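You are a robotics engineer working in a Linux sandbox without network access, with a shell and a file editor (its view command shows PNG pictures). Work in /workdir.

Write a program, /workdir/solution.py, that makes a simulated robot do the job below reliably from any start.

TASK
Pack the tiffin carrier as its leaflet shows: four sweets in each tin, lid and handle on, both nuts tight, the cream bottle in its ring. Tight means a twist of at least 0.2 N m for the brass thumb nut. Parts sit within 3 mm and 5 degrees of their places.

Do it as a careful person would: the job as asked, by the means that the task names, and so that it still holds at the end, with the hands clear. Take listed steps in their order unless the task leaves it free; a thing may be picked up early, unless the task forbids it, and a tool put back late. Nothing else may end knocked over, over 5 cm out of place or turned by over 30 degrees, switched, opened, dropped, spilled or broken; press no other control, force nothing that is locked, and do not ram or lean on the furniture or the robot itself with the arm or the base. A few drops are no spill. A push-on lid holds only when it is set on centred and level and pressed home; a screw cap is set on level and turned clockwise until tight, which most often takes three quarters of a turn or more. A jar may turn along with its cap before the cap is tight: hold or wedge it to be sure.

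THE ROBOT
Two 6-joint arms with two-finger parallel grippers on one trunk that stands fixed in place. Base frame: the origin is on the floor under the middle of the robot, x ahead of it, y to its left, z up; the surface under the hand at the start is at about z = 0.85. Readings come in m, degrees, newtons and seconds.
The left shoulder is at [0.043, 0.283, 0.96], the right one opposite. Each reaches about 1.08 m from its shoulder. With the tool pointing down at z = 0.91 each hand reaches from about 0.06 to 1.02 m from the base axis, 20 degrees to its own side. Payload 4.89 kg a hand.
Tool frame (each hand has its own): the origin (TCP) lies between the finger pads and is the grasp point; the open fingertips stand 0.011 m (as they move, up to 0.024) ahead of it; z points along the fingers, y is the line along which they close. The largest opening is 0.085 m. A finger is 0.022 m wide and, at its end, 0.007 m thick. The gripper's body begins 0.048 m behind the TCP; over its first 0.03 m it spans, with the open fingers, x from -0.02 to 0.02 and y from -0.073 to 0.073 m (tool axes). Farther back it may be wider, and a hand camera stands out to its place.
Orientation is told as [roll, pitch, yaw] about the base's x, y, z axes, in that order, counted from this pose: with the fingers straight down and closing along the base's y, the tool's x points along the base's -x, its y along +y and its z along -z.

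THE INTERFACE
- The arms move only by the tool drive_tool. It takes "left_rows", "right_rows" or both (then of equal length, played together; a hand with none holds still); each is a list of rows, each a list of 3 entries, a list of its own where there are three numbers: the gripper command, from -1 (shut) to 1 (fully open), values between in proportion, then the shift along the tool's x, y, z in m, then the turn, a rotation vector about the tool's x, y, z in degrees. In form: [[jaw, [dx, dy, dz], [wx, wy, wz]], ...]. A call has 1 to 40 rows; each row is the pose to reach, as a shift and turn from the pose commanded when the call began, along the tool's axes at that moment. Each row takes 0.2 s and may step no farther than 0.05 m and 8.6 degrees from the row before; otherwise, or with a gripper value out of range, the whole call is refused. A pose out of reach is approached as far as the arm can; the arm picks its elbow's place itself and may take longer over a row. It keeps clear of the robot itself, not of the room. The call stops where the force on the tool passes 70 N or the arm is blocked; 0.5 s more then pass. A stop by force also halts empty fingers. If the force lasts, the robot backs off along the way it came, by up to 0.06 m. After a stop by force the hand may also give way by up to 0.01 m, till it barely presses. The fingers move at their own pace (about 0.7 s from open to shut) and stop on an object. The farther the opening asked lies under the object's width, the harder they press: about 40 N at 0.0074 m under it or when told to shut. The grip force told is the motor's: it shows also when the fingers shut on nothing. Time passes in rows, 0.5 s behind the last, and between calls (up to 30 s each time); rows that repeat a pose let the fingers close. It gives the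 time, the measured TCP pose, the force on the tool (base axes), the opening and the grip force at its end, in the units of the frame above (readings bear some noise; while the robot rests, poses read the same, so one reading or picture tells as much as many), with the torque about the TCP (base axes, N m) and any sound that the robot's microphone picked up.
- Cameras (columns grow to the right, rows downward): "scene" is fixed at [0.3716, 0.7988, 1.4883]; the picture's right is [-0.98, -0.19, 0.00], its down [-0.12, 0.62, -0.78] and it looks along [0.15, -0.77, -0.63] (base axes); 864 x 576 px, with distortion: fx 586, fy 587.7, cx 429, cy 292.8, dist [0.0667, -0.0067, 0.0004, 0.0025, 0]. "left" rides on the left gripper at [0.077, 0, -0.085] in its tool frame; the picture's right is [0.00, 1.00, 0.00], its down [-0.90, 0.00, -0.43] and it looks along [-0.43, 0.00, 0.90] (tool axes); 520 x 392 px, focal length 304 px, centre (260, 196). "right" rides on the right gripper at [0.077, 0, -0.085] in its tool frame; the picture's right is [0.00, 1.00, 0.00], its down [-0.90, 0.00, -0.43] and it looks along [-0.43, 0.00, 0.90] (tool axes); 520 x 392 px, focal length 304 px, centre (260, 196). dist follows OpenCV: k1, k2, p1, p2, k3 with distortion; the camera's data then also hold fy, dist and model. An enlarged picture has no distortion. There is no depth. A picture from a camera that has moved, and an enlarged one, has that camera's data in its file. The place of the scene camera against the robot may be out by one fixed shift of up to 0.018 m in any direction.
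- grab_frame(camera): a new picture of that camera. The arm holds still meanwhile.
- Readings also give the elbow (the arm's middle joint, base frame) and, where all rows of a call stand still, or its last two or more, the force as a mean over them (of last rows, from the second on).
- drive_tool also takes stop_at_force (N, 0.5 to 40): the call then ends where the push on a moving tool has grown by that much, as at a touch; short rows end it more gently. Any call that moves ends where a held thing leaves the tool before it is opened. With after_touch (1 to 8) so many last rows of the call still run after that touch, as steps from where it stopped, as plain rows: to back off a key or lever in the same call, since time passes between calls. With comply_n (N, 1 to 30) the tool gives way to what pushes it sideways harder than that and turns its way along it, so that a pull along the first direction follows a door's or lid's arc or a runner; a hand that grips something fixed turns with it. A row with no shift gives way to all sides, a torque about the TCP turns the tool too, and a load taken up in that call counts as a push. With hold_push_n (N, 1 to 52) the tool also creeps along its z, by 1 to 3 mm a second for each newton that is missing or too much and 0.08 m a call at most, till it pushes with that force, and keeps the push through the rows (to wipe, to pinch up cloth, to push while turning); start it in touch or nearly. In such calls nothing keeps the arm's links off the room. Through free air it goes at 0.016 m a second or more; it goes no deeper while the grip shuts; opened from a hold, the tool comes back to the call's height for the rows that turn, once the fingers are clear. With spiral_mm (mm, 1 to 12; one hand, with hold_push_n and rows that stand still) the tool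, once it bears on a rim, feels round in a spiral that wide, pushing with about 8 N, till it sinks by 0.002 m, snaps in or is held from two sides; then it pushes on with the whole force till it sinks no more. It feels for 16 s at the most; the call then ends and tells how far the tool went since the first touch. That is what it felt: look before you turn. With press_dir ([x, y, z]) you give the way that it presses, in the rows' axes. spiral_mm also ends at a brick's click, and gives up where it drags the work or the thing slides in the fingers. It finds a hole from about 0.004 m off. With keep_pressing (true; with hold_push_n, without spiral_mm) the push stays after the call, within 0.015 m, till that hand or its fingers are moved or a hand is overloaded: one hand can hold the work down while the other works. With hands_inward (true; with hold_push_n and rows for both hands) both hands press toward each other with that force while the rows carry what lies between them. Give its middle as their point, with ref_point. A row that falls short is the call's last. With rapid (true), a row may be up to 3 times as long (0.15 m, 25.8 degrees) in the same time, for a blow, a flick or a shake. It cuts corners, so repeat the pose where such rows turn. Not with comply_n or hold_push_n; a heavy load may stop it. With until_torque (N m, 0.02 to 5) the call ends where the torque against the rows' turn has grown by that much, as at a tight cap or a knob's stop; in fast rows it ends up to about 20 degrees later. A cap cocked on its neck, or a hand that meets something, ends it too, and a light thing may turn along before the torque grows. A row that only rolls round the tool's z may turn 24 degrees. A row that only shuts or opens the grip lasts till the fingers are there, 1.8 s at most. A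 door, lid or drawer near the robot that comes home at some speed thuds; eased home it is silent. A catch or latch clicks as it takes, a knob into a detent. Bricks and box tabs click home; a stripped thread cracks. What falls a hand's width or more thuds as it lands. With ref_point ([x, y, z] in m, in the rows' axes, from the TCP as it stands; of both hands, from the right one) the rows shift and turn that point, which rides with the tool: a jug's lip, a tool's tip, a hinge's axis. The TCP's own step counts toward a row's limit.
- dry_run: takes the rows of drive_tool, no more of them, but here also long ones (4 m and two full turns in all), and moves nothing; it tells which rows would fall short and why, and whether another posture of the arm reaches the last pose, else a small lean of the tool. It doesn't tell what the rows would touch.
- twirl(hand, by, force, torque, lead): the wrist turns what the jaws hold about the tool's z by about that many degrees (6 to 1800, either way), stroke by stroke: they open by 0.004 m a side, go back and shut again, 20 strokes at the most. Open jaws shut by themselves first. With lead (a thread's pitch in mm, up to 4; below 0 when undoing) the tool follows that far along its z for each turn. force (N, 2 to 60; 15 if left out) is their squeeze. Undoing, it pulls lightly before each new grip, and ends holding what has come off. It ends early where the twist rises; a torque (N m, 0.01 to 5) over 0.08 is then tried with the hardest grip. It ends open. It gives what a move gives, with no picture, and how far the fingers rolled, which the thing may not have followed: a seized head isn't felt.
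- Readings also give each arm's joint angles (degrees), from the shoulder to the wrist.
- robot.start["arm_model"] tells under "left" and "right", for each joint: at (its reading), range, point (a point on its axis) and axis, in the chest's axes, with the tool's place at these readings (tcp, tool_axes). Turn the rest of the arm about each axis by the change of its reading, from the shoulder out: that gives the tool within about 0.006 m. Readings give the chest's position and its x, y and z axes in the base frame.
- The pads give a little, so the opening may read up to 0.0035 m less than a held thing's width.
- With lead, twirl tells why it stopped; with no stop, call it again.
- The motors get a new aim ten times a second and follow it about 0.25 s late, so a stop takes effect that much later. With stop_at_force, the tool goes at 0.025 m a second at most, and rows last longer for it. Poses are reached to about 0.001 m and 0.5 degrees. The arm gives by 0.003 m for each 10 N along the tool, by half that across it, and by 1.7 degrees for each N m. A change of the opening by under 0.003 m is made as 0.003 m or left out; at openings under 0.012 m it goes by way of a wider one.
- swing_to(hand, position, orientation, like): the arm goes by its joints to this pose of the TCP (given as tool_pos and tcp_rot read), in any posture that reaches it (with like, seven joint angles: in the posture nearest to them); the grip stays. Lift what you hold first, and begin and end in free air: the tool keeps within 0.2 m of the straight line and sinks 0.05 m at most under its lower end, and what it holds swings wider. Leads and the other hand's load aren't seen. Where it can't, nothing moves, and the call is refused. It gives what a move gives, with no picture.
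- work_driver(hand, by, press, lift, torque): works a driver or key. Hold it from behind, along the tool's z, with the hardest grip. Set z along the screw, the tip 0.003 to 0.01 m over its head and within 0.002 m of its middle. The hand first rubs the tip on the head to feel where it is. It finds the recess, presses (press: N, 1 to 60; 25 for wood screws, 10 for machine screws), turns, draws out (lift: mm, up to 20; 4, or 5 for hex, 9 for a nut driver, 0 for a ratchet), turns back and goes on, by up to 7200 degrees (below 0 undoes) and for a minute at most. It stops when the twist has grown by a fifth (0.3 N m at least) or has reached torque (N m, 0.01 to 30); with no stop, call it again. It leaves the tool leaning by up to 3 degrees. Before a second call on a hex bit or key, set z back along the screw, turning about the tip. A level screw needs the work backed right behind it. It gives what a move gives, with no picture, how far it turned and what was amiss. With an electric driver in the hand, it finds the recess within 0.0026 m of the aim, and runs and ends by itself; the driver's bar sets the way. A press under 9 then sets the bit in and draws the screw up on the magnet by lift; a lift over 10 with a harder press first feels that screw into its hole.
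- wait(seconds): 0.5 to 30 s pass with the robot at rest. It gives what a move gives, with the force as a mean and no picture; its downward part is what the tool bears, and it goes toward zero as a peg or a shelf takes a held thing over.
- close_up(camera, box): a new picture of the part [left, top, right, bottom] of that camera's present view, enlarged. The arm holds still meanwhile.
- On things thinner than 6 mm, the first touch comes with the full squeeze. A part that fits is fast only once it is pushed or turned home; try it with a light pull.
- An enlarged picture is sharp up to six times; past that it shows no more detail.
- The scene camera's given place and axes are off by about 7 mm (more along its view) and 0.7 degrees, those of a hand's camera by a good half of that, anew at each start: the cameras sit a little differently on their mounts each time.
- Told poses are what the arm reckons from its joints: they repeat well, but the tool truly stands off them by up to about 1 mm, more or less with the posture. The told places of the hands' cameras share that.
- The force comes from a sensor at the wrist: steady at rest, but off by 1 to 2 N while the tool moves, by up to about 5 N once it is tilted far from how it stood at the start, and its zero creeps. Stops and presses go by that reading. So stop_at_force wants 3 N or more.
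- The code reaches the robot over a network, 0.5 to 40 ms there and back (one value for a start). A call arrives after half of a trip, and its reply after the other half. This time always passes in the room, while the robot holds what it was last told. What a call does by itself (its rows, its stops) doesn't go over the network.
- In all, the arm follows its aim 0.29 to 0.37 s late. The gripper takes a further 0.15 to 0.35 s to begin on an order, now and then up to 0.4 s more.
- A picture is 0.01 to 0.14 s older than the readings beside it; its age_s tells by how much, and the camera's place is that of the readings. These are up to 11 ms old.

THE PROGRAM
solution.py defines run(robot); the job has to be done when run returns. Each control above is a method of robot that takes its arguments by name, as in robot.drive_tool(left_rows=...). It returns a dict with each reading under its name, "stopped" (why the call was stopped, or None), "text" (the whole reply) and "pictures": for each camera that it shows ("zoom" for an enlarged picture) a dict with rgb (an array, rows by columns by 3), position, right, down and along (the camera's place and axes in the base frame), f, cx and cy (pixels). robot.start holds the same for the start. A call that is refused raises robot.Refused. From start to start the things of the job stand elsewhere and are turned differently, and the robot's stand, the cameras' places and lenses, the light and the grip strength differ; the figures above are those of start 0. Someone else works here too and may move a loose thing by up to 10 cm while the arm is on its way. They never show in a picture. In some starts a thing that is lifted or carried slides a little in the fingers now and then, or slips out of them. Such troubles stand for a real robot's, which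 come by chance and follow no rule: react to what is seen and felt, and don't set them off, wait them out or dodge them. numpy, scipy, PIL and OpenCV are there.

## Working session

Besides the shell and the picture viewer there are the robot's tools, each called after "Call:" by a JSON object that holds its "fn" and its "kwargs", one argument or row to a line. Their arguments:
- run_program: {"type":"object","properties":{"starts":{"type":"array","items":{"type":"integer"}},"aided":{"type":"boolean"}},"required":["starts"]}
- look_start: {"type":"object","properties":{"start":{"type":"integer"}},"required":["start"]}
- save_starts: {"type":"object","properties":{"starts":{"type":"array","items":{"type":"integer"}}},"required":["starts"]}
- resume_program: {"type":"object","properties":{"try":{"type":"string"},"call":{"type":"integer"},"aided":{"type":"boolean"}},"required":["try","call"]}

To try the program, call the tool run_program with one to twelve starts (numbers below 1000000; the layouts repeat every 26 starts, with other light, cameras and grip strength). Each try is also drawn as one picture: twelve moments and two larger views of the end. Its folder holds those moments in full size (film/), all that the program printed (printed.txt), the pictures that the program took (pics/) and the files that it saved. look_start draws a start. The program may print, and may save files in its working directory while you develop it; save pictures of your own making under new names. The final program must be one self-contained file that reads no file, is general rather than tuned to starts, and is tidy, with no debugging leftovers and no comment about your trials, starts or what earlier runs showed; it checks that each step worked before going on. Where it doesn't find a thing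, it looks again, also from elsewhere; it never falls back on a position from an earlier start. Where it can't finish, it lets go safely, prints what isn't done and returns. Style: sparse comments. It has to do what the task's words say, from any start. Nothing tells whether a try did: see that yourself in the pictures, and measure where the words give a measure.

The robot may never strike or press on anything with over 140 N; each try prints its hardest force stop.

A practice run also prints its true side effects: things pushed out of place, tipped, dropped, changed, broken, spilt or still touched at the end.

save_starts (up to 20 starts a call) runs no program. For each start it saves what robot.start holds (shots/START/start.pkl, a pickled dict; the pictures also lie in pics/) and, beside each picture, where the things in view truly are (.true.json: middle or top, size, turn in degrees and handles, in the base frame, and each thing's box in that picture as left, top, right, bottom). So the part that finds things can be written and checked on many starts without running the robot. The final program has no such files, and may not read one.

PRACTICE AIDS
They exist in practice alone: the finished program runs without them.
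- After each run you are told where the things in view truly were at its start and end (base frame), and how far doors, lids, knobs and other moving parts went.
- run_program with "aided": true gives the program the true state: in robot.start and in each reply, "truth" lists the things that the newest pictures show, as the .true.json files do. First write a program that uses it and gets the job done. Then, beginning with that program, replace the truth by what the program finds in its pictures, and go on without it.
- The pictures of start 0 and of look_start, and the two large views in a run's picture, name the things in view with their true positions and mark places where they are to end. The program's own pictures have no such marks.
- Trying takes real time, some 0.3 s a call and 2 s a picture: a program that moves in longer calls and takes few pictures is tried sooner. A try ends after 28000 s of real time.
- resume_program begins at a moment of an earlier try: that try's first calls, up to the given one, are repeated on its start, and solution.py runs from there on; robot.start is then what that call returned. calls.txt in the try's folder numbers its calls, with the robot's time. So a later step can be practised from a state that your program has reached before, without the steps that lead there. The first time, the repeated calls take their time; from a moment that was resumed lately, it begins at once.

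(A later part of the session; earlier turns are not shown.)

Call:
{"fn": "run_program", "kwargs": {
  "starts": [290,292,294,296,298,300,302,304]
}}

```text
start 290: the program ran to its end; ended at 1868 s after 1353 calls; force stops 0; side effects: none; picture: runs/048_start290/film.png
truly, at the start (base frame, m): tiffin frame middle [0.591, -0.07, 0.945], turned -90.0 degrees; green tiffin tin middle [0.658, 0.329, 0.882], turned -96.0 degrees; coconut pudding middle [0.567, -0.413, 0.868], turned 90.0 degrees; coconut pudding middle [0.58, -0.347, 0.868], turned 2.0 degrees; coconut pudding middle [0.504, -0.191, 0.868], turned -80.0 degrees; coconut pudding middle [0.393, -0.124, 0.868], turned 12.0 degrees; yellow tiffin tin middle [0.62, 0.105, 0.882], turned 0.0 degrees; golden yolk sweet middle [0.625, -0.444, 0.871], turned -67.0 degrees; golden yolk sweet middle [0.693, -0.315, 0.871], turned 14.0 degrees; golden yolk sweet middle [0.631, -0.281, 0.871], turned 124.0 degrees; golden yolk sweet middle [0.732, -0.135, 0.867], turned 76.0 degrees; pink tiffin tin middle [0.423, -0.423, 0.882], turned 69.0 degrees; flower dumpling middle [0.695, -0.413, 0.871], turned 90.0 degrees; flower dumpling middle [0.762, -0.362, 0.863], turned 68.0 degrees; flower dumpling middle [0.619, -0.207, 0.871], turned 107.0 degrees; flower dumpling middle [0.731, -0.207, 0.867], turned -18.0 degrees
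truly, at the end (base frame, m): tiffin frame middle [0.591, -0.072, 0.945], turned -91.0 degrees; green tiffin tin middle [0.616, -0.073, 0.888], turned -92.0 degrees; yellow tiffin tin middle [0.615, -0.072, 0.932], turned 88.0 degrees; pink tiffin tin middle [0.616, -0.073, 0.976], turned -92.0 degrees; blue tiffin lid middle [0.615, -0.073, 1.004], turned -91.0 degrees; tiffin handle middle [0.615, -0.073, 1.033], turned -91.0 degrees; little cream bottle middle [0.522, -0.07, 0.901], turned -49.0 degrees; brass thumb nut middle [0.617, 0.002, 1.03], turned 154.0 degrees; brass thumb nut middle [0.613, -0.148, 1.03], turned 165.0 degrees; cookie can lid middle [0.67, 0.6, 0.952], turned 90.0 degrees; empty cookie can middle [0.67, 0.49, 0.9], turned 90.0 degrees; cashew cookie middle [0.67, 0.6, 0.893], turned 90.0 degrees; full cookie can middle [0.67, 0.6, 0.9], turned 90.0 degrees; cashew cookie middle [0.67, 0.6, 0.884], turned 90.0 degrees; cashew cookie middle [0.67, 0.6, 0.875], turned 90.0 degrees; cookie can lid middle [0.665, 0.385, 0.852], turned 90.0 degrees
Looking again: the coconut pudding is no longer there
Looking again: the right arm did not arrive (stopped in row 1 (right hand): the held thing left the tool; the commanded pose is now the measured one)
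The carrier is packed.

start 292: the program ran to its end; ended at 628 s after 1418 calls; force stops 0; side effects: none; picture: runs/048_start292/film.png
truly, at the start (base frame, m): tiffin frame middle [0.639, -0.025, 0.945], turned -90.0 degrees; green tiffin tin middle [0.734, 0.325, 0.882], turned -8.0 degrees; coconut pudding middle [0.642, -0.371, 0.868], turned -21.0 degrees; coconut pudding middle [0.619, -0.295, 0.868], turned 80.0 degrees; coconut pudding middle [0.544, -0.218, 0.868], turned -159.0 degrees; coconut pudding middle [0.428, -0.154, 0.865], turned 149.0 degrees; yellow tiffin tin middle [0.668, 0.15, 0.882], turned 0.0 degrees; golden yolk sweet middle [0.619, -0.23, 0.871], turned -151.0 degrees; golden yolk sweet middle [0.819, -0.3, 0.863], turned -147.0 degrees; golden yolk sweet middle [0.678, -0.236, 0.871], turned 124.0 degrees; golden yolk sweet middle [0.662, -0.172, 0.871], turned -173.0 degrees; pink tiffin tin middle [0.505, -0.34, 0.882], turned -90.0 degrees; flower dumpling middle [0.745, -0.404, 0.871], turned 13.0 degrees; flower dumpling middle [0.742, -0.302, 0.871], turned 107.0 degrees; flower dumpling middle [0.742, -0.236, 0.871], turned 124.0 degrees; flower dumpling middle [0.78, -0.126, 0.867], turned 117.0 degrees
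truly, at the end (base frame, m): tiffin frame middle [0.639, -0.025, 0.945], turned -90.0 degrees; green tiffin tin middle [0.662, -0.024, 0.888], turned -90.0 degrees; coconut pudding middle [0.642, -0.371, 0.868], turned -21.0 degrees; coconut pudding middle [0.619, -0.295, 0.868], turned 80.0 degrees; coconut pudding middle [0.544, -0.218, 0.868], turned -159.0 degrees; coconut pudding middle [0.428, -0.154, 0.865], turned 149.0 degrees; yellow tiffin tin middle [0.668, 0.15, 0.882], turned 0.0 degrees; golden yolk sweet middle [0.619, -0.23, 0.871], turned -151.0 degrees; golden yolk sweet middle [0.819, -0.3, 0.863], turned -147.0 degrees; golden yolk sweet middle [0.678, -0.236, 0.871], turned 124.0 degrees; golden yolk sweet middle [0.662, -0.172, 0.871], turned -173.0 degrees; pink tiffin tin middle [0.505, -0.34, 0.882], turned -90.0 degrees; flower dumpling middle [0.745, -0.404, 0.871], turned 13.0 degrees; flower dumpling middle [0.742, -0.302, 0.871], turned 107.0 degrees; flower dumpling middle [0.742, -0.236, 0.871], turned 124.0 degrees; flower dumpling middle [0.78, -0.126, 0.867], turned 117.0 degrees
Looking again: the green tin has slipped
Looking again: the frame was not seen
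Looking again: the frame was not seen
Looking again: the frame was not seen
Looking again: the frame was not seen
Looking again: the frame was not seen
Looking again: the frame was not seen
Looking again: the frame was not seen
Looking again: the frame was not seen
Looking again: the frame was not seen
Looking again: the frame was not seen
Looking again: the frame was not seen
Looking again: the frame was not seen
Looking again: the frame was not seen
Looking again: the frame was not seen
Not done: 1 x green tin, 1 x yellow tin, 1 x pink tin, 1 x lid, 1 x handle, 12 x sweet, 2 x nut, 1 x tightening, 1 x cream bottle

start 294: the program ran to its end; ended at 2131 s after 1657 calls; force stops 0; side effects: none; picture: runs/048_start294/film.png
truly, at the start (base frame, m): tiffin frame middle [0.541, -0.02, 0.945], turned -90.0 degrees; green tiffin tin middle [0.577, 0.334, 0.882], turned 112.0 degrees; coconut pudding middle [0.511, -0.315, 0.868], turned 76.0 degrees; coconut pudding middle [0.531, -0.428, 0.865], turned 43.0 degrees; coconut pudding middle [0.33, -0.159, 0.865], turned 44.0 degrees; coconut pudding middle [0.439, -0.173, 0.868], turned 85.0 degrees; yellow tiffin tin middle [0.57, 0.155, 0.882], turned 0.0 degrees; golden yolk sweet middle [0.581, -0.363, 0.871], turned 90.0 degrees; golden yolk sweet middle [0.581, -0.297, 0.871], turned 107.0 degrees; golden yolk sweet middle [0.585, -0.151, 0.871], turned -122.0 degrees; golden yolk sweet middle [0.664, -0.098, 0.871], turned -51.0 degrees; pink tiffin tin middle [0.408, -0.335, 0.882], turned -90.0 degrees; flower dumpling middle [0.645, -0.363, 0.871], turned 90.0 degrees; flower dumpling middle [0.72, -0.316, 0.863], turned 106.0 degrees; flower dumpling middle [0.552, -0.228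, 0.871], turned -164.0 degrees; flower dumpling middle [0.645, -0.165, 0.871], turned 141.0 degrees
truly, at the end (base frame, m): tiffin frame middle [0.539, -0.018, 0.945], turned -91.0 degrees; green tiffin tin middle [0.562, -0.018, 0.888], turned 89.0 degrees; yellow tiffin tin middle [0.563, -0.019, 0.932], turned -91.0 degrees; pink tiffin tin middle [0.563, -0.018, 0.976], turned -91.0 degrees; blue tiffin lid middle [0.563, -0.019, 1.004], turned -91.0 degrees; tiffin handle middle [0.563, -0.018, 1.033], turned -92.0 degrees; little cream bottle middle [0.47, -0.015, 0.901], turned 111.0 degrees; brass thumb nut middle [0.561, -0.093, 1.03], turned 82.0 degrees; brass thumb nut middle [0.564, 0.057, 1.03], turned 100.0 degrees; cookie can lid middle [0.62, 0.65, 0.952], turned 90.0 degrees; empty cookie can middle [0.62, 0.54, 0.9], turned 90.0 degrees; cookie can lid middle [0.615, 0.435, 0.852], turned 90.0 degrees; cashew cookie middle [0.62, 0.65, 0.893], turned 90.0 degrees; full cookie can middle [0.62, 0.65, 0.9], turned 90.0 degrees; cashew cookie middle [0.62, 0.65, 0.884], turned 90.0 degrees; cashew cookie middle [0.62, 0.65, 0.875], turned 90.0 degrees
Looking again: the right arm did not arrive (stopped in row 2 (right hand): the held thing left the tool; the commanded pose is now the measured one)
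Looking again: the left arm did not arrive (stopped in row 4 (left hand): the held thing left the tool; the commanded pose is now the measured one)
Looking again: the left arm did not arrive (stopped in row 5 (left hand): the held thing left the tool; the commanded pose is now the measured one)
Looking again: the cream bottle has slipped
The carrier is packed.

start 296: the program ran to its end; ended at 1762 s after 1109 calls; force stops 0; side effects: none; picture: runs/048_start296/film.png
truly, at the start (base frame, m): tiffin frame middle [0.591, -0.02, 0.945], turned -90.0 degrees; green tiffin tin middle [0.692, 0.336, 0.882], turned -106.0 degrees; coconut pudding middle [0.567, -0.363, 0.868], turned 90.0 degrees; coconut pudding middle [0.559, -0.308, 0.868], turned 40.0 degrees; coconut pudding middle [0.392, 0.004, 0.868], turned 125.0 degrees; coconut pudding middle [0.567, -0.165, 0.868], turned 141.0 degrees; yellow tiffin tin middle [0.62, 0.155, 0.882], turned 0.0 degrees; golden yolk sweet middle [0.603, -0.433, 0.867], turned 168.0 degrees; golden yolk sweet middle [0.631, -0.297, 0.871], turned 107.0 degrees; golden yolk sweet middle [0.642, -0.233, 0.871], turned 33.0 degrees; golden yolk sweet middle [0.651, -0.15, 0.871], turned 108.0 degrees; pink tiffin tin middle [0.416, -0.339, 0.882], turned -73.0 degrees; flower dumpling middle [0.676, -0.378, 0.871], turned 54.0 degrees; flower dumpling middle [0.695, -0.297, 0.871], turned 107.0 degrees; flower dumpling middle [0.74, -0.184, 0.865], turned -63.0 degrees; flower dumpling middle [0.739, -0.126, 0.863], turned -88.0 degrees
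truly, at the end (base frame, m): tiffin frame middle [0.591, -0.021, 0.945], turned -89.0 degrees; green tiffin tin middle [0.615, -0.021, 0.888], turned 91.0 degrees; yellow tiffin tin middle [0.615, -0.021, 0.932], turned -90.0 degrees; pink tiffin tin middle [0.615, -0.02, 0.976], turned 91.0 degrees; blue tiffin lid middle [0.616, -0.021, 1.004], turned -89.0 degrees; little cream bottle middle [0.523, -0.021, 0.901], turned -35.0 degrees; brass thumb nut middle [0.614, 0.054, 1.03], turned -92.0 degrees; cookie can lid middle [0.67, 0.65, 0.952], turned 90.0 degrees; empty cookie can middle [0.67, 0.54, 0.9], turned 90.0 degrees; cookie can lid middle [0.665, 0.435, 0.852], turned 90.0 degrees; cashew cookie middle [0.67, 0.65, 0.893], turned 90.0 degrees; full cookie can middle [0.67, 0.65, 0.9], turned 90.0 degrees; cashew cookie middle [0.67, 0.65, 0.884], turned 90.0 degrees; cashew cookie middle [0.67, 0.65, 0.875], turned 90.0 degrees; wafer rolls bag middle [0.719, -0.489, 0.863]; cashew cookie middle [0.67, 0.65, 0.866], turned 90.0 degrees
The carrier is packed.

start 298: the program ran to its end; ended at 1713 s after 1047 calls; force stops 0; side effects: none; picture: runs/048_start298/film.png
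truly, at the start (base frame, m): tiffin frame middle [0.541, -0.02, 0.945], turned -90.0 degrees; green tiffin tin middle [0.616, 0.366, 0.882], turned -104.0 degrees; coconut pudding middle [0.555, -0.432, 0.864], turned 170.0 degrees; coconut pudding middle [0.495, -0.252, 0.868], turned 118.0 degrees; coconut pudding middle [0.368, -0.225, 0.868], turned -110.0 degrees; coconut pudding middle [0.517, -0.165, 0.868], turned 141.0 degrees; yellow tiffin tin middle [0.57, 0.155, 0.882], turned 0.0 degrees; golden yolk sweet middle [0.59, -0.375, 0.871], turned 159.0 degrees; golden yolk sweet middle [0.581, -0.297, 0.871], turned 107.0 degrees; golden yolk sweet middle [0.581, -0.231, 0.871], turned 124.0 degrees; golden yolk sweet middle [0.581, -0.165, 0.871], turned 141.0 degrees; pink tiffin tin middle [0.394, -0.389, 0.882], turned 75.0 degrees; flower dumpling middle [0.66, -0.399, 0.871], turned -48.0 degrees; flower dumpling middle [0.645, -0.297, 0.871], turned 107.0 degrees; flower dumpling middle [0.651, -0.244, 0.871], turned 96.0 degrees; flower dumpling middle [0.681, -0.135, 0.867], turned 70.0 degrees
truly, at the end (base frame, m): tiffin frame middle [0.54, -0.021, 0.945], turned -91.0 degrees; green tiffin tin middle [0.565, -0.021, 0.888], turned -91.0 degrees; yellow tiffin tin middle [0.564, -0.02, 0.932], turned -92.0 degrees; pink tiffin tin middle [0.564, -0.022, 0.976], turned -91.0 degrees; blue tiffin lid middle [0.564, -0.022, 1.004], turned 89.0 degrees; tiffin handle middle [0.564, -0.021, 1.033], turned -91.0 degrees; little cream bottle middle [0.472, -0.019, 0.901], turned 147.0 degrees; brass thumb nut middle [0.566, 0.054, 1.03], turned 9.0 degrees; cookie can lid middle [0.62, 0.65, 0.952], turned 90.0 degrees; empty cookie can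 middle [0.62, 0.54, 0.9], turned 90.0 degrees; cookie can lid middle [0.615, 0.435, 0.852], turned 90.0 degrees; cashew cookie middle [0.62, 0.65, 0.893], turned 90.0 degrees; full cookie can middle [0.62, 0.65, 0.9], turned 90.0 degrees; cashew cookie middle [0.62, 0.65, 0.884], turned 90.0 degrees; wafer rolls bag middle [0.669, -0.489, 0.863]; cashew cookie middle [0.62, 0.65, 0.875], turned 90.0 degrees
The carrier is packed.

start 300: the program ran to its end; ended at 1748 s after 1098 calls; force stops 0; side effects: none; picture: runs/048_start300/film.png
truly, at the start (base frame, m): tiffin frame middle [0.641, 0.08, 0.945], turned -90.0 degrees; green tiffin tin middle [0.685, 0.467, 0.882], turned 154.0 degrees; coconut pudding middle [0.432, -0.067, 0.865], turned -40.0 degrees; coconut pudding middle [0.622, -0.332, 0.864], turned -43.0 degrees; coconut pudding middle [0.601, -0.183, 0.868], turned -41.0 degrees; coconut pudding middle [0.531, -0.118, 0.868], turned -64.0 degrees; yellow tiffin tin middle [0.67, 0.255, 0.882], turned 0.0 degrees; golden yolk sweet middle [0.617, -0.257, 0.871], turned -107.0 degrees; golden yolk sweet middle [0.681, -0.197, 0.871], turned 107.0 degrees; golden yolk sweet middle [0.681, -0.131, 0.871], turned 124.0 degrees; golden yolk sweet middle [0.681, -0.065, 0.871], turned 141.0 degrees; pink tiffin tin middle [0.491, -0.244, 0.882], turned -85.0 degrees; flower dumpling middle [0.73, -0.249, 0.871], turned 173.0 degrees; flower dumpling middle [0.815, -0.202, 0.863], turned -11.0 degrees; flower dumpling middle [0.745, -0.131, 0.871], turned 124.0 degrees; flower dumpling middle [0.782, -0.027, 0.867], turned 54.0 degrees
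truly, at the end (base frame, m): tiffin frame middle [0.641, 0.079, 0.945], turned -91.0 degrees; green tiffin tin middle [0.665, 0.079, 0.888], turned -92.0 degrees; yellow tiffin tin middle [0.665, 0.079, 0.932], turned -92.0 degrees; pink tiffin tin middle [0.666, 0.079, 0.976], turned -92.0 degrees; blue tiffin lid middle [0.665, 0.079, 1.004], turned 88.0 degrees; tiffin handle middle [0.665, 0.079, 1.033], turned -91.0 degrees; little cream bottle middle [0.573, 0.081, 0.901], turned -171.0 degrees; brass thumb nut middle [0.663, 0.004, 1.03], turned -62.0 degrees; brass thumb nut middle [0.667, 0.154, 1.03], turned -169.0 degrees; cookie can lid middle [0.715, 0.535, 0.852], turned 90.0 degrees; empty cookie can middle [0.72, 0.64, 0.9], turned 90.0 degrees
The carrier is packed.

start 302: the program ran to its end; ended at 1788 s after 1212 calls; force stops 0; side effects: none; picture: runs/048_start302/film.png
truly, at the start (base frame, m): tiffin frame middle [0.653, 0.023, 0.945], turned -92.0 degrees; green tiffin tin middle [0.659, 0.368, 0.882], turned 178.0 degrees; coconut pudding middle [0.601, -0.392, 0.865], turned 174.0 degrees; coconut pudding middle [0.558, -0.306, 0.868], turned 119.0 degrees; coconut pudding middle [0.502, -0.158, 0.868], turned -19.0 degrees; coconut pudding middle [0.519, 0.051, 0.868], turned 159.0 degrees; yellow tiffin tin middle [0.62, 0.205, 0.882], turned 0.0 degrees; golden yolk sweet middle [0.573, -0.237, 0.871], turned 101.0 degrees; golden yolk sweet middle [0.631, -0.247, 0.871], turned 107.0 degrees; golden yolk sweet middle [0.631, -0.181, 0.871], turned 124.0 degrees; golden yolk sweet middle [0.631, -0.115, 0.871], turned 141.0 degrees; pink tiffin tin middle [0.458, -0.285, 0.882], turned -90.0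 degrees; flower dumpling middle [0.368, -0.152, 0.865], turned 97.0 degrees; flower dumpling middle [0.695, -0.247, 0.871], turned 107.0 degrees; flower dumpling middle [0.695, -0.181, 0.871], turned 124.0 degrees; flower dumpling middle [0.733, -0.122, 0.867], turned 40.0 degrees
truly, at the end (base frame, m): tiffin frame middle [0.654, 0.024, 0.945], turned -93.0 degrees; green tiffin tin middle [0.678, 0.024, 0.888], turned 87.0 degrees; yellow tiffin tin middle [0.679, 0.024, 0.932], turned -93.0 degrees; pink tiffin tin middle [0.678, 0.023, 0.976], turned -93.0 degrees; blue tiffin lid middle [0.678, 0.023, 1.004], turned -93.0 degrees; little cream bottle middle [0.586, 0.028, 0.901], turned 84.0 degrees; empty cookie can middle [0.67, 0.59, 0.9], turned 90.0 degrees; cookie can lid middle [0.665, 0.485, 0.852], turned 90.0 degrees; cookie can lid middle [0.67, 0.7, 0.952], turned 90.0 degrees; wafer rolls bag middle [0.72, -0.439, 0.863]; cashew cookie middle [0.67, 0.7, 0.893], turned 90.0 degrees; full cookie can middle [0.67, 0.7, 0.9], turned 90.0 degrees; cashew cookie middle [0.67, 0.7, 0.884], turned 90.0 degrees
Looking again: the golden yolk sweet is no longer there
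The carrier is packed.

start 304: the program ran to its end; ended at 1626 s after 1031 calls; force stops 0; side effects: none; picture: runs/048_start304/film.png
truly, at the start (base frame, m): tiffin frame middle [0.545, -0.12, 0.945], turned -91.0 degrees; green tiffin tin middle [0.629, 0.277, 0.882], turned -96.0 degrees; coconut pudding middle [0.521, -0.389, 0.868], turned -25.0 degrees; coconut pudding middle [0.553, -0.517, 0.868], turned -162.0 degrees; coconut pudding middle [0.518, -0.331, 0.868], turned 123.0 degrees; coconut pudding middle [0.519, -0.265, 0.868], turned 140.0 degrees; yellow tiffin tin middle [0.577, 0.054, 0.882], turned -1.0 degrees; golden yolk sweet middle [0.58, -0.464, 0.871], turned 89.0 degrees; golden yolk sweet middle [0.64, -0.408, 0.871], turned 52.0 degrees; golden yolk sweet middle [0.582, -0.332, 0.871], turned 123.0 degrees; golden yolk sweet middle [0.583, -0.266, 0.871], turned 140.0 degrees; pink tiffin tin middle [0.407, -0.433, 0.882], turned -91.0 degrees; flower dumpling middle [0.644, -0.465, 0.871], turned 89.0 degrees; flower dumpling middle [0.718, -0.375, 0.863], turned 25.0 degrees; flower dumpling middle [0.645, -0.307, 0.871], turned 50.0 degrees; flower dumpling middle [0.668, -0.223, 0.871], turned -38.0 degrees
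truly, at the end (base frame, m): tiffin frame middle [0.545, -0.121, 0.945], turned -92.0 degrees; green tiffin tin middle [0.569, -0.122, 0.888], turned -92.0 degrees; yellow tiffin tin middle [0.569, -0.122, 0.932], turned 88.0 degrees; pink tiffin tin middle [0.569, -0.122, 0.976], turned 88.0 degrees; blue tiffin lid middle [0.568, -0.122, 1.004], turned -92.0 degrees; tiffin handle middle [0.569, -0.123, 1.033], turned -92.0 degrees; little cream bottle middle [0.477, -0.119, 0.901], turned -42.0 degrees; brass thumb nut middle [0.566, -0.197, 1.03], turned 101.0 degrees; brass thumb nut middle [0.571, -0.047, 1.03], turned 9.0 degrees; cookie can lid middle [0.62, 0.55, 0.952], turned 90.0 degrees; empty cookie can middle [0.62, 0.44, 0.9], turned 90.0 degrees; cashew cookie middle [0.62, 0.55, 0.893], turned 90.0 degrees; full cookie can middle [0.62, 0.55, 0.9], turned 90.0 degrees; cashew cookie middle [0.62, 0.55, 0.884], turned 90.0 degrees; cashew cookie middle [0.62, 0.55, 0.875], turned 90.0 degrees; cashew cookie middle [0.62, 0.55, 0.866], turned 90.0 degrees
The carrier is packed.
```

View /workdir/runs/048_start292/film.png

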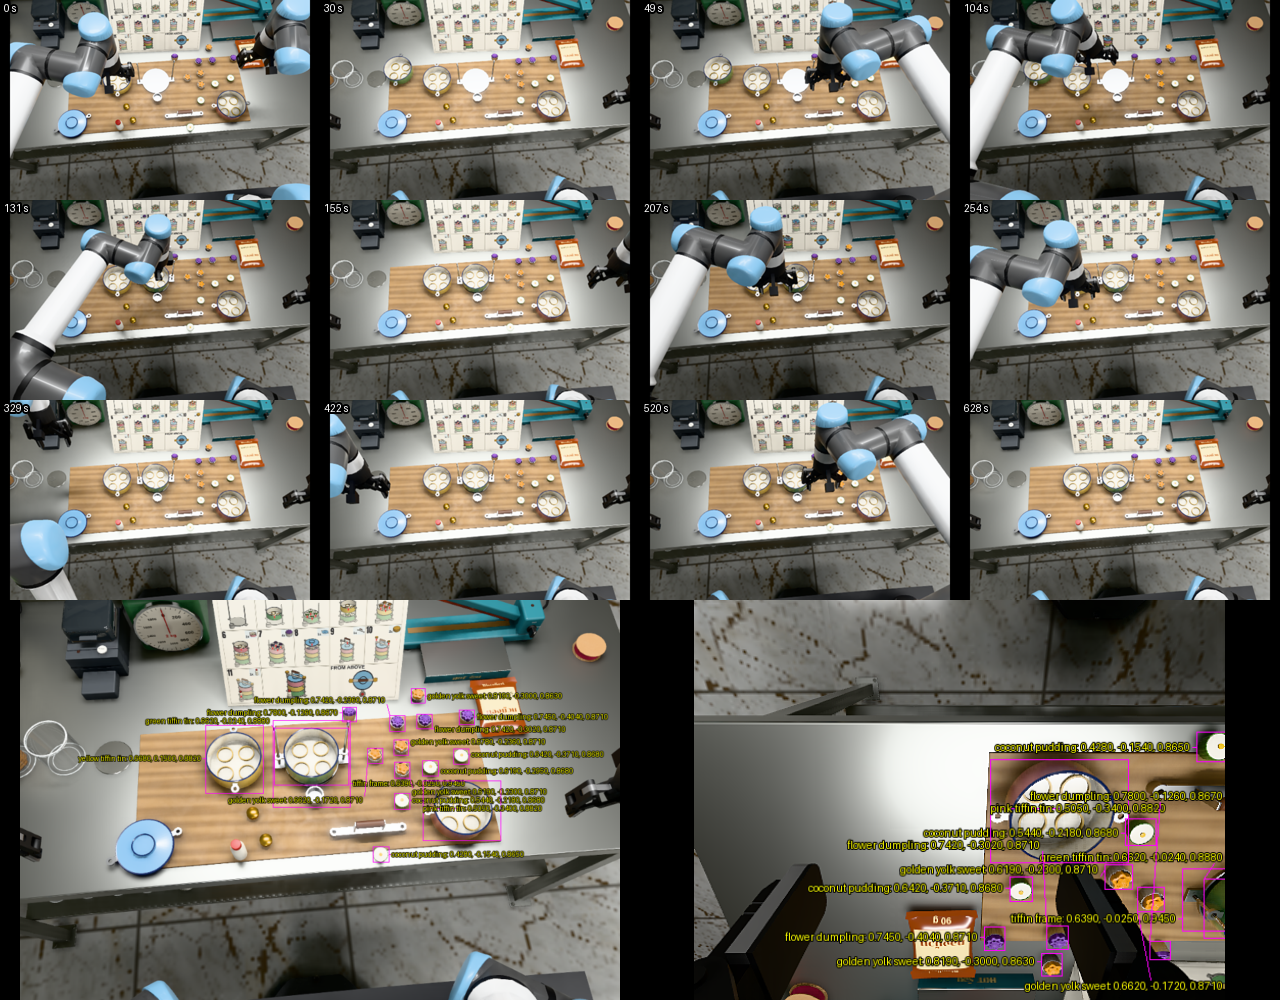

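```bash
cd /workdir; grep -n -i "left the tool\|stopped" runs/048_start292/calls.txt | head; sed -n 135,175p runs/048_start292/calls.txt | cut -c1-220; cat src/10_shapes.py
```

```text
135 106.9 s drive_tool
136 106.9 s close_up
137 109.7 s drive_tool
138 109.7 s close_up
139 111.5 s drive_tool
140 111.5 s close_up
141 113.2 s drive_tool
142 113.3 s close_up
143 116.7 s drive_tool
144 116.8 s close_up
145 119.5 s drive_tool
146 121.8 s drive_tool
147 123.5 s drive_tool
148 123.5 s close_up
149 127.9 s drive_tool
150 128.0 s close_up
151 128.1 s close_up
152 129.2 s drive_tool
153 130.8 s drive_tool
154 134.6 s drive_tool
155 134.6 s grab_frame
156 134.6 s close_up
157 134.7 s close_up
158 134.7 s close_up
159 134.8 s close_up
160 134.8 s close_up
161 134.8 s close_up
162 134.9 s close_up
163 134.9 s close_up
164 135.0 s close_up
165 137.1 s drive_tool
166 137.1 s grab_frame
167 137.2 s close_up
168 137.2 s close_up
169 137.3 s close_up
170 137.3 s close_up
171 137.4 s close_up
172 137.4 s close_up
173 137.4 s close_up
174 137.5 s close_up
175 137.5 s close_up

# ---------------------------------------------------------------- shapes (millimetres, from each thing's own base)

EDGE_CUES = ('any', 'blue', 'gold', 'steel', 'dark')


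def curve(points, tangent, normal, cue, foot=0, radius=0):
    table = np.zeros((len(points), 12))
    table[:, :3], table[:, 3:6], table[:, 6:9] = points * MM, tangent, normal
    table[:, 9:] = EDGE_CUES.index(cue), foot * MM, radius * MM
    return table


def circle(centre, radius, count, cue='any', side=1, foot=0, span=(0, 360)):
    """A level edge; its cue colour lies inside (side 1) or outside (side -1). A wall reaches foot below it."""
    angle = np.radians(span[0] + (np.arange(count) + 0.5) / count * (span[1] - span[0]))
    radial = np.column_stack([np.cos(angle), np.sin(angle), 0 * angle])
    return curve(vec(*centre) + radius * radial, np.cross(UP, radial), side * radial, cue, foot)


def line(a, b, count, normal, cue='any', radius=0):
    a, b = vec(*a), vec(*b)
    return curve(a + (np.arange(count)[:, None] + 0.5) / count * (b - a), unit(b - a), normal, cue, radius=radius)


def bar(a, b, count, radius, cue='any'):
    return np.vstack([line(a, b, count, (0, 0, 0), cue, side * radius) for side in (1, -1)])


def both_ends(*curves):
    half = np.vstack(curves)
    other = half.copy()
    other[:, [0, 1, 3, 4, 6, 7]] *= -1
    return np.vstack([half, other])


class Outline:
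    """The edges of a large part. hides tells which points the part itself covers."""

    def __init__(self, *curves, hides=None):
        self.table, self.hides = np.vstack(curves), hides

    def edges(self, eye):
        points, tangent, normal = self.table[:, :3], self.table[:, 3:6], self.table[:, 6:9]
        cue, foot, radius = self.table[:, 9:].T
        across = unit(np.cross(tangent, eye - points))
        wall_shows = ((eye - points) * normal).sum(1) > 0
        points = points + radius[:, None] * across - (foot * wall_shows)[:, None] * UP
        normal = normal + np.sign(radius)[:, None] * across
        shown = np.ones(len(points), bool) if self.hides is None else ~self.hides(points, eye)
        return points, tangent, normal, cue.astype(int), shown


def crossing(points, eye, z):
    return points + (eye - points) * ((z - points[:, 2]) / (eye[2] - points[:, 2]))[:, None]


def tin_hides(points, eye):
    at_rim = norm(crossing(points, eye, 48 * MM)[:, :2])
    return (points[:, 2] < 40 * MM) & np.where(points[:, 2] < 20 * MM, at_rim > 57 * MM, at_rim < 64 * MM)


def handle_hides(points, eye):
    at_grip = crossing(points, eye, 50 * MM)
    return (points[:, 2] < 30 * MM) & (abs(at_grip[:, 0]) < 36 * MM) & (abs(at_grip[:, 1]) < 11 * MM)


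def lugs(z, radius=9.0):
    return both_ends(circle((75, 0, z), 4, 16), circle((75, 0, z), radius, 16, span=(-120, 120)))


def tin_outline(slots):
    rings = [circle((x, y, 13.8), r, 20, 'gold', side, 5) for x, y in slots for r, side in ((18.8, 1), (16.6, -1))]
    return Outline(TIN_RIM, lugs(38.2), *rings, hides=tin_hides)


def rods_outline(low, sides):
    return Outline(*(bar((75 * side, 0, low), (75 * side, 0, 173), 16, 3) for side in sides),
                   *(circle((75 * side, 0, 174.5), 2.6, 12) for side in sides))


ROD, ROD_TOP, NUT_SEAT, PITCH = 75 * MM, 175 * MM, 162.4 * MM, 1 * MM
SLOTS = [(x, y) for y in (-24.5, 24.5) for x in (24.5, -24.5)]
TIN_RIM = np.vstack([circle((0, 0, 46.7), 62.3, 72, 'blue'), circle((0, 0, 46.8), 59.5, 72, 'blue', -1)])
TIN = tin_outline(SLOTS)
TIN_LUGS, LID_LUGS = Outline(lugs(38.2), hides=tin_hides), Outline(lugs(9.5))
LID = Outline(circle((0, 0, 7.8), 62.4, 60, 'blue'), circle((0, 0, 9.7), 59.1, 48, 'dark', -1),
              circle((0, 0, 19.8), 24.9, 28, 'dark'), circle((0, 0, 19.8), 22.5, 28, 'dark', -1), lugs(9.5))
HANDLE = Outline(lugs(16.2, 9.6), bar((-29, 0, 51), (29, 0, 51), 8, 7.9),
                 both_ends(line((-68, 8.9, 15.7), (68, 8.9, 15.7), 14, (0, 1, 0)),
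                           line((32.8, -4, 15.7), (32.8, 4, 15.7), 8, (1, 0, 0)),
                           line((30, -4, 56), (30, 4, 56), 8, (-1, 0, 0), 'steel')), hides=handle_hides)
HANDLE_ON_LID = Outline(HANDLE.table, circle((0, 0, -1.7), 62.4, 60, 'blue'), hides=handle_hides)
LYING_HANDLE = Outline(bar((-29, 51, 9.4), (29, 51, 9.4), 12, 7.9),
                       *(line((-66, y, 18.3), (66, y, 18.3), 16, (0, 1, 0)) for y in (12, 16)),
                       *(line((x, 18, 15.5), (x, 56, 15), 8, (1, 0, 0)) for x in (-33, -30.3, 30.3, 33)),
                       *(line((x - 5, y, 18.3), (x + 5, y, 18.3), 4, (0, 1, 0)) for x in (75, -75) for y in (0, 16)),
                       *(bar((x, 1, 9.4), (x, 11, 9.4), 4, 9.4) for x in (75, -75)))
BOTTLE_RING = np.vstack([circle((0, 92.3, 25.7), 20.2, 24), circle((0, 92.3, 25.7), 16.3, 24)])
FRAME = Outline(both_ends(circle((0, 0, 6), 63, 30, span=(12, 168)), line((63, 11.5, 6), (86, 11.5, 6), 6, (0, 1, 0)),
                          line((63, -11.5, 6), (86, -11.5, 6), 6, (0, -1, 0)), line((86.5, -10, 6), (86.5, 10, 6), 6, (1, 0, 0))),
                BOTTLE_RING)
BOARD_HALF = vec(165, 400) * MM
BOARD_EDGE = Outline(both_ends(line((165, -400, 0), (165, 400, 0), 80, (1, 0, 0), 'gold'),
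                               line((-165, 400, 0), (165, 400, 0), 40, (0, 1, 0), 'gold')))


class Lathe:
    """A small round part, given by its profile (radius, height) from the bottom up. Its origin is its middle.

    Of the profile's corners, rims show wherever they are seen and brows only in outline, as do the faces in walls."""

    def __init__(self, profile, rims, brows, walls):
        self.profile = np.array(profile) * MM
        self.height, self.radius = self.profile[-1, 1], self.profile[:, 0].max()
        self.profile[:, 1] -= self.height / 2
        self.rims, self.brows, self.walls, self.strain = rims, brows, walls, np.eye(3)
        self.slope = unit(np.diff(self.profile, axis=0))
        self.core = np.maximum.accumulate(self.profile[:, 1]) * 0.95, self.profile[:, 0]
        spread = [self.face(k, np.arange(16) * np.pi / 8, np.tile([0.35, 0.7], 8)) for k in range(len(self.slope))]
        points, normal = np.array(spread).transpose(1, 0, 2, 3)
        self.samples = points, normal, norm(points[..., :2]) * norm(np.diff(self.profile, axis=0))[:, None] / MM ** 2

    def face(self, k, angle, share):
        """Points on face k, with their outward normals."""
        r, z = (self.profile[k] + np.outer(share + 0 * angle, self.profile[k + 1] - self.profile[k])).T
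        radial = np.column_stack([np.cos(angle), np.sin(angle), 0 * angle])
        return r[:, None] * radial + z[:, None] * UP, self.slope[k, 1] * radial - self.slope[k, 0] * UP

    def edges(self, eye):
        parts = []
        for k in self.rims + self.brows:
            angle = np.linspace(0, 2 * np.pi, int(self.profile[k, 0] / MM * 2), endpoint=False)
            (points, upper), (_, lower) = self.face(k, angle, 0), self.face(k - 1, angle, 1)
            above, below = (((eye - points) * normal).sum(1) > 0 for normal in (upper, lower))
            parts.append((points, unit(np.cross(UP, points)), above | below if k in self.rims else above ^ below))
        for k in self.walls:
            (r, z), (dr, dz) = self.profile[k], self.slope[k]
            graze = (dz * r + dr * (eye[2] - z)) / (dz * norm(eye[:2]) + 1e-9)
            count = int(norm(self.profile[k + 1] - self.profile[k]) / MM / 3 * min(norm(unit(eye)[:2]) + 0.2, 1)) + 1
            angle = np.radians(bearing(eye)) + np.arccos(np.clip(graze, -1, 1)) * np.repeat([1, -1], count)
            points = self.face(k, angle, np.tile((np.arange(count) + 0.5) / count, 2))[0]
            parts.append((points, dr * unit(points * LEVEL) + dz * UP, np.full(2 * count, abs(graze) < 0.85)))
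        points, tangent, shown = map(np.concatenate, zip(*parts))
        shown &= ~self.hides(points, eye)
        points, tangent = points @ self.strain, tangent @ self.strain
        return points, tangent, unit(np.cross(tangent, eye - points)), np.zeros(len(points), int), shown

    def hides(self, points, eye):
        ray = points + unit(eye - points) * vec(2, 5, 9, 14).reshape((-1,) + (1,) * points.ndim) * MM
        return (norm(ray[..., :2]) < np.interp(ray[..., 2], *self.core, 0, 0) - MM).any(0)

    def skin(self, eye):
        """Points on each face, with the area that each stands for as seen from eye."""
        points, normal, area = self.samples
        return points @ self.strain, np.maximum((unit(eye - points) * normal).sum(-1), 0) * area * ~self.hides(points, eye)

    def depth(self, axis):
        """How far the part reaches below its middle when its axis stands so."""
        return np.max(self.profile[:, 0] * norm(axis[:2]) - self.profile[:, 1] * axis[2])


SWEET = Lathe([(0, 0), (14.7, 2), (16.5, 19), (11, 24.5), (0, 26)], rims=[1, 2], brows=[], walls=[1, 2])
PUDDING = Lathe([(0, 0), (14.7, 2), (16.7, 19), (15.5, 18), (0, 20)], rims=[1, 3], brows=[], walls=[1])
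NUT = Lathe([(0, 0), (3.1, 0), (7.9, 0), (7.9, 4.6), (13.6, 4.6), (13.6, 15), (7.5, 18.5), (0, 20)],
            rims=[1, 2, 4, 5], brows=[6], walls=[2, 4, 5])
BOTTLE = Lathe([(0, 0), (15, 0), (15, 50), (10.25, 61.5), (10.25, 73), (0, 73)], rims=[1, 4], brows=[], walls=[1, 3])

ROUND = Outline(circle((0, 0, 15), 14, 24), circle((0, 0, 17), 16.5, 24))


def spaced(low, high, step=5):
    return np.linspace(low, high, int(abs(high - low) / step) + 2)


def turned(profile, x=0, y=0):
    """Points on the surface that a profile (radius, height) sweeps about an upright axis."""
    rings = [a + share * (b - a) for a, b in zip(np.array(profile[:-1]), np.array(profile[1:]))
             for share in np.linspace(0, 1, int(norm(b - a) / 5) + 2)]
    return MM * np.array([(x + r * np.cos(a), y + r * np.sin(a), z) for r, z in rings
                          for a in np.linspace(0, 2 * np.pi, int(1.5 * r) + 4, endpoint=False)])


def block(*ranges, step=5):
    return MM * np.array(list(itertools.product(*(spaced(*span, step) for span in ranges))))


def lug_solids(low, high):
    return [turned([(9.5, low), (9.5, high), (4, high)], x) for x in (75, -75)]


TIN_SOLIDS = [np.vstack([turned([(62.4, 0), (62.4, 48), (59.5, 48), (59.5, 14)])]
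                        + [turned([(18.8, 13.8), (16.6, 13.8)], x, y) for x, y in SLOTS])] + lug_solids(35, 38.2)
LID_SOLIDS = [turned([(62.4, 0), (62.4, 9.7), (25, 9.7)]), turned([(25, 9.7), (25, 19.8), (0, 19.8)])] + lug_solids(6, 9.5)
HANDLE_SOLIDS = [block((-68, 68), (-9, 9), (12, 16)), block((-33, 33), (-8, 8), (43, 58)),
                 block((31, 33), (-7, 7), (16, 43)), block((-33, -31), (-7, 7), (16, 43))] + lug_solids(0, 16.2)
FRAME_SOLIDS = [turned([(63, 0), (63, 6)]), turned([(20.2, 0), (20.2, 25.7), (16.3, 25.7)], 0, 92.3),
                turned([(3, 6), (3, 175)], 75), turned([(3, 6), (3, 175)], -75)]
```

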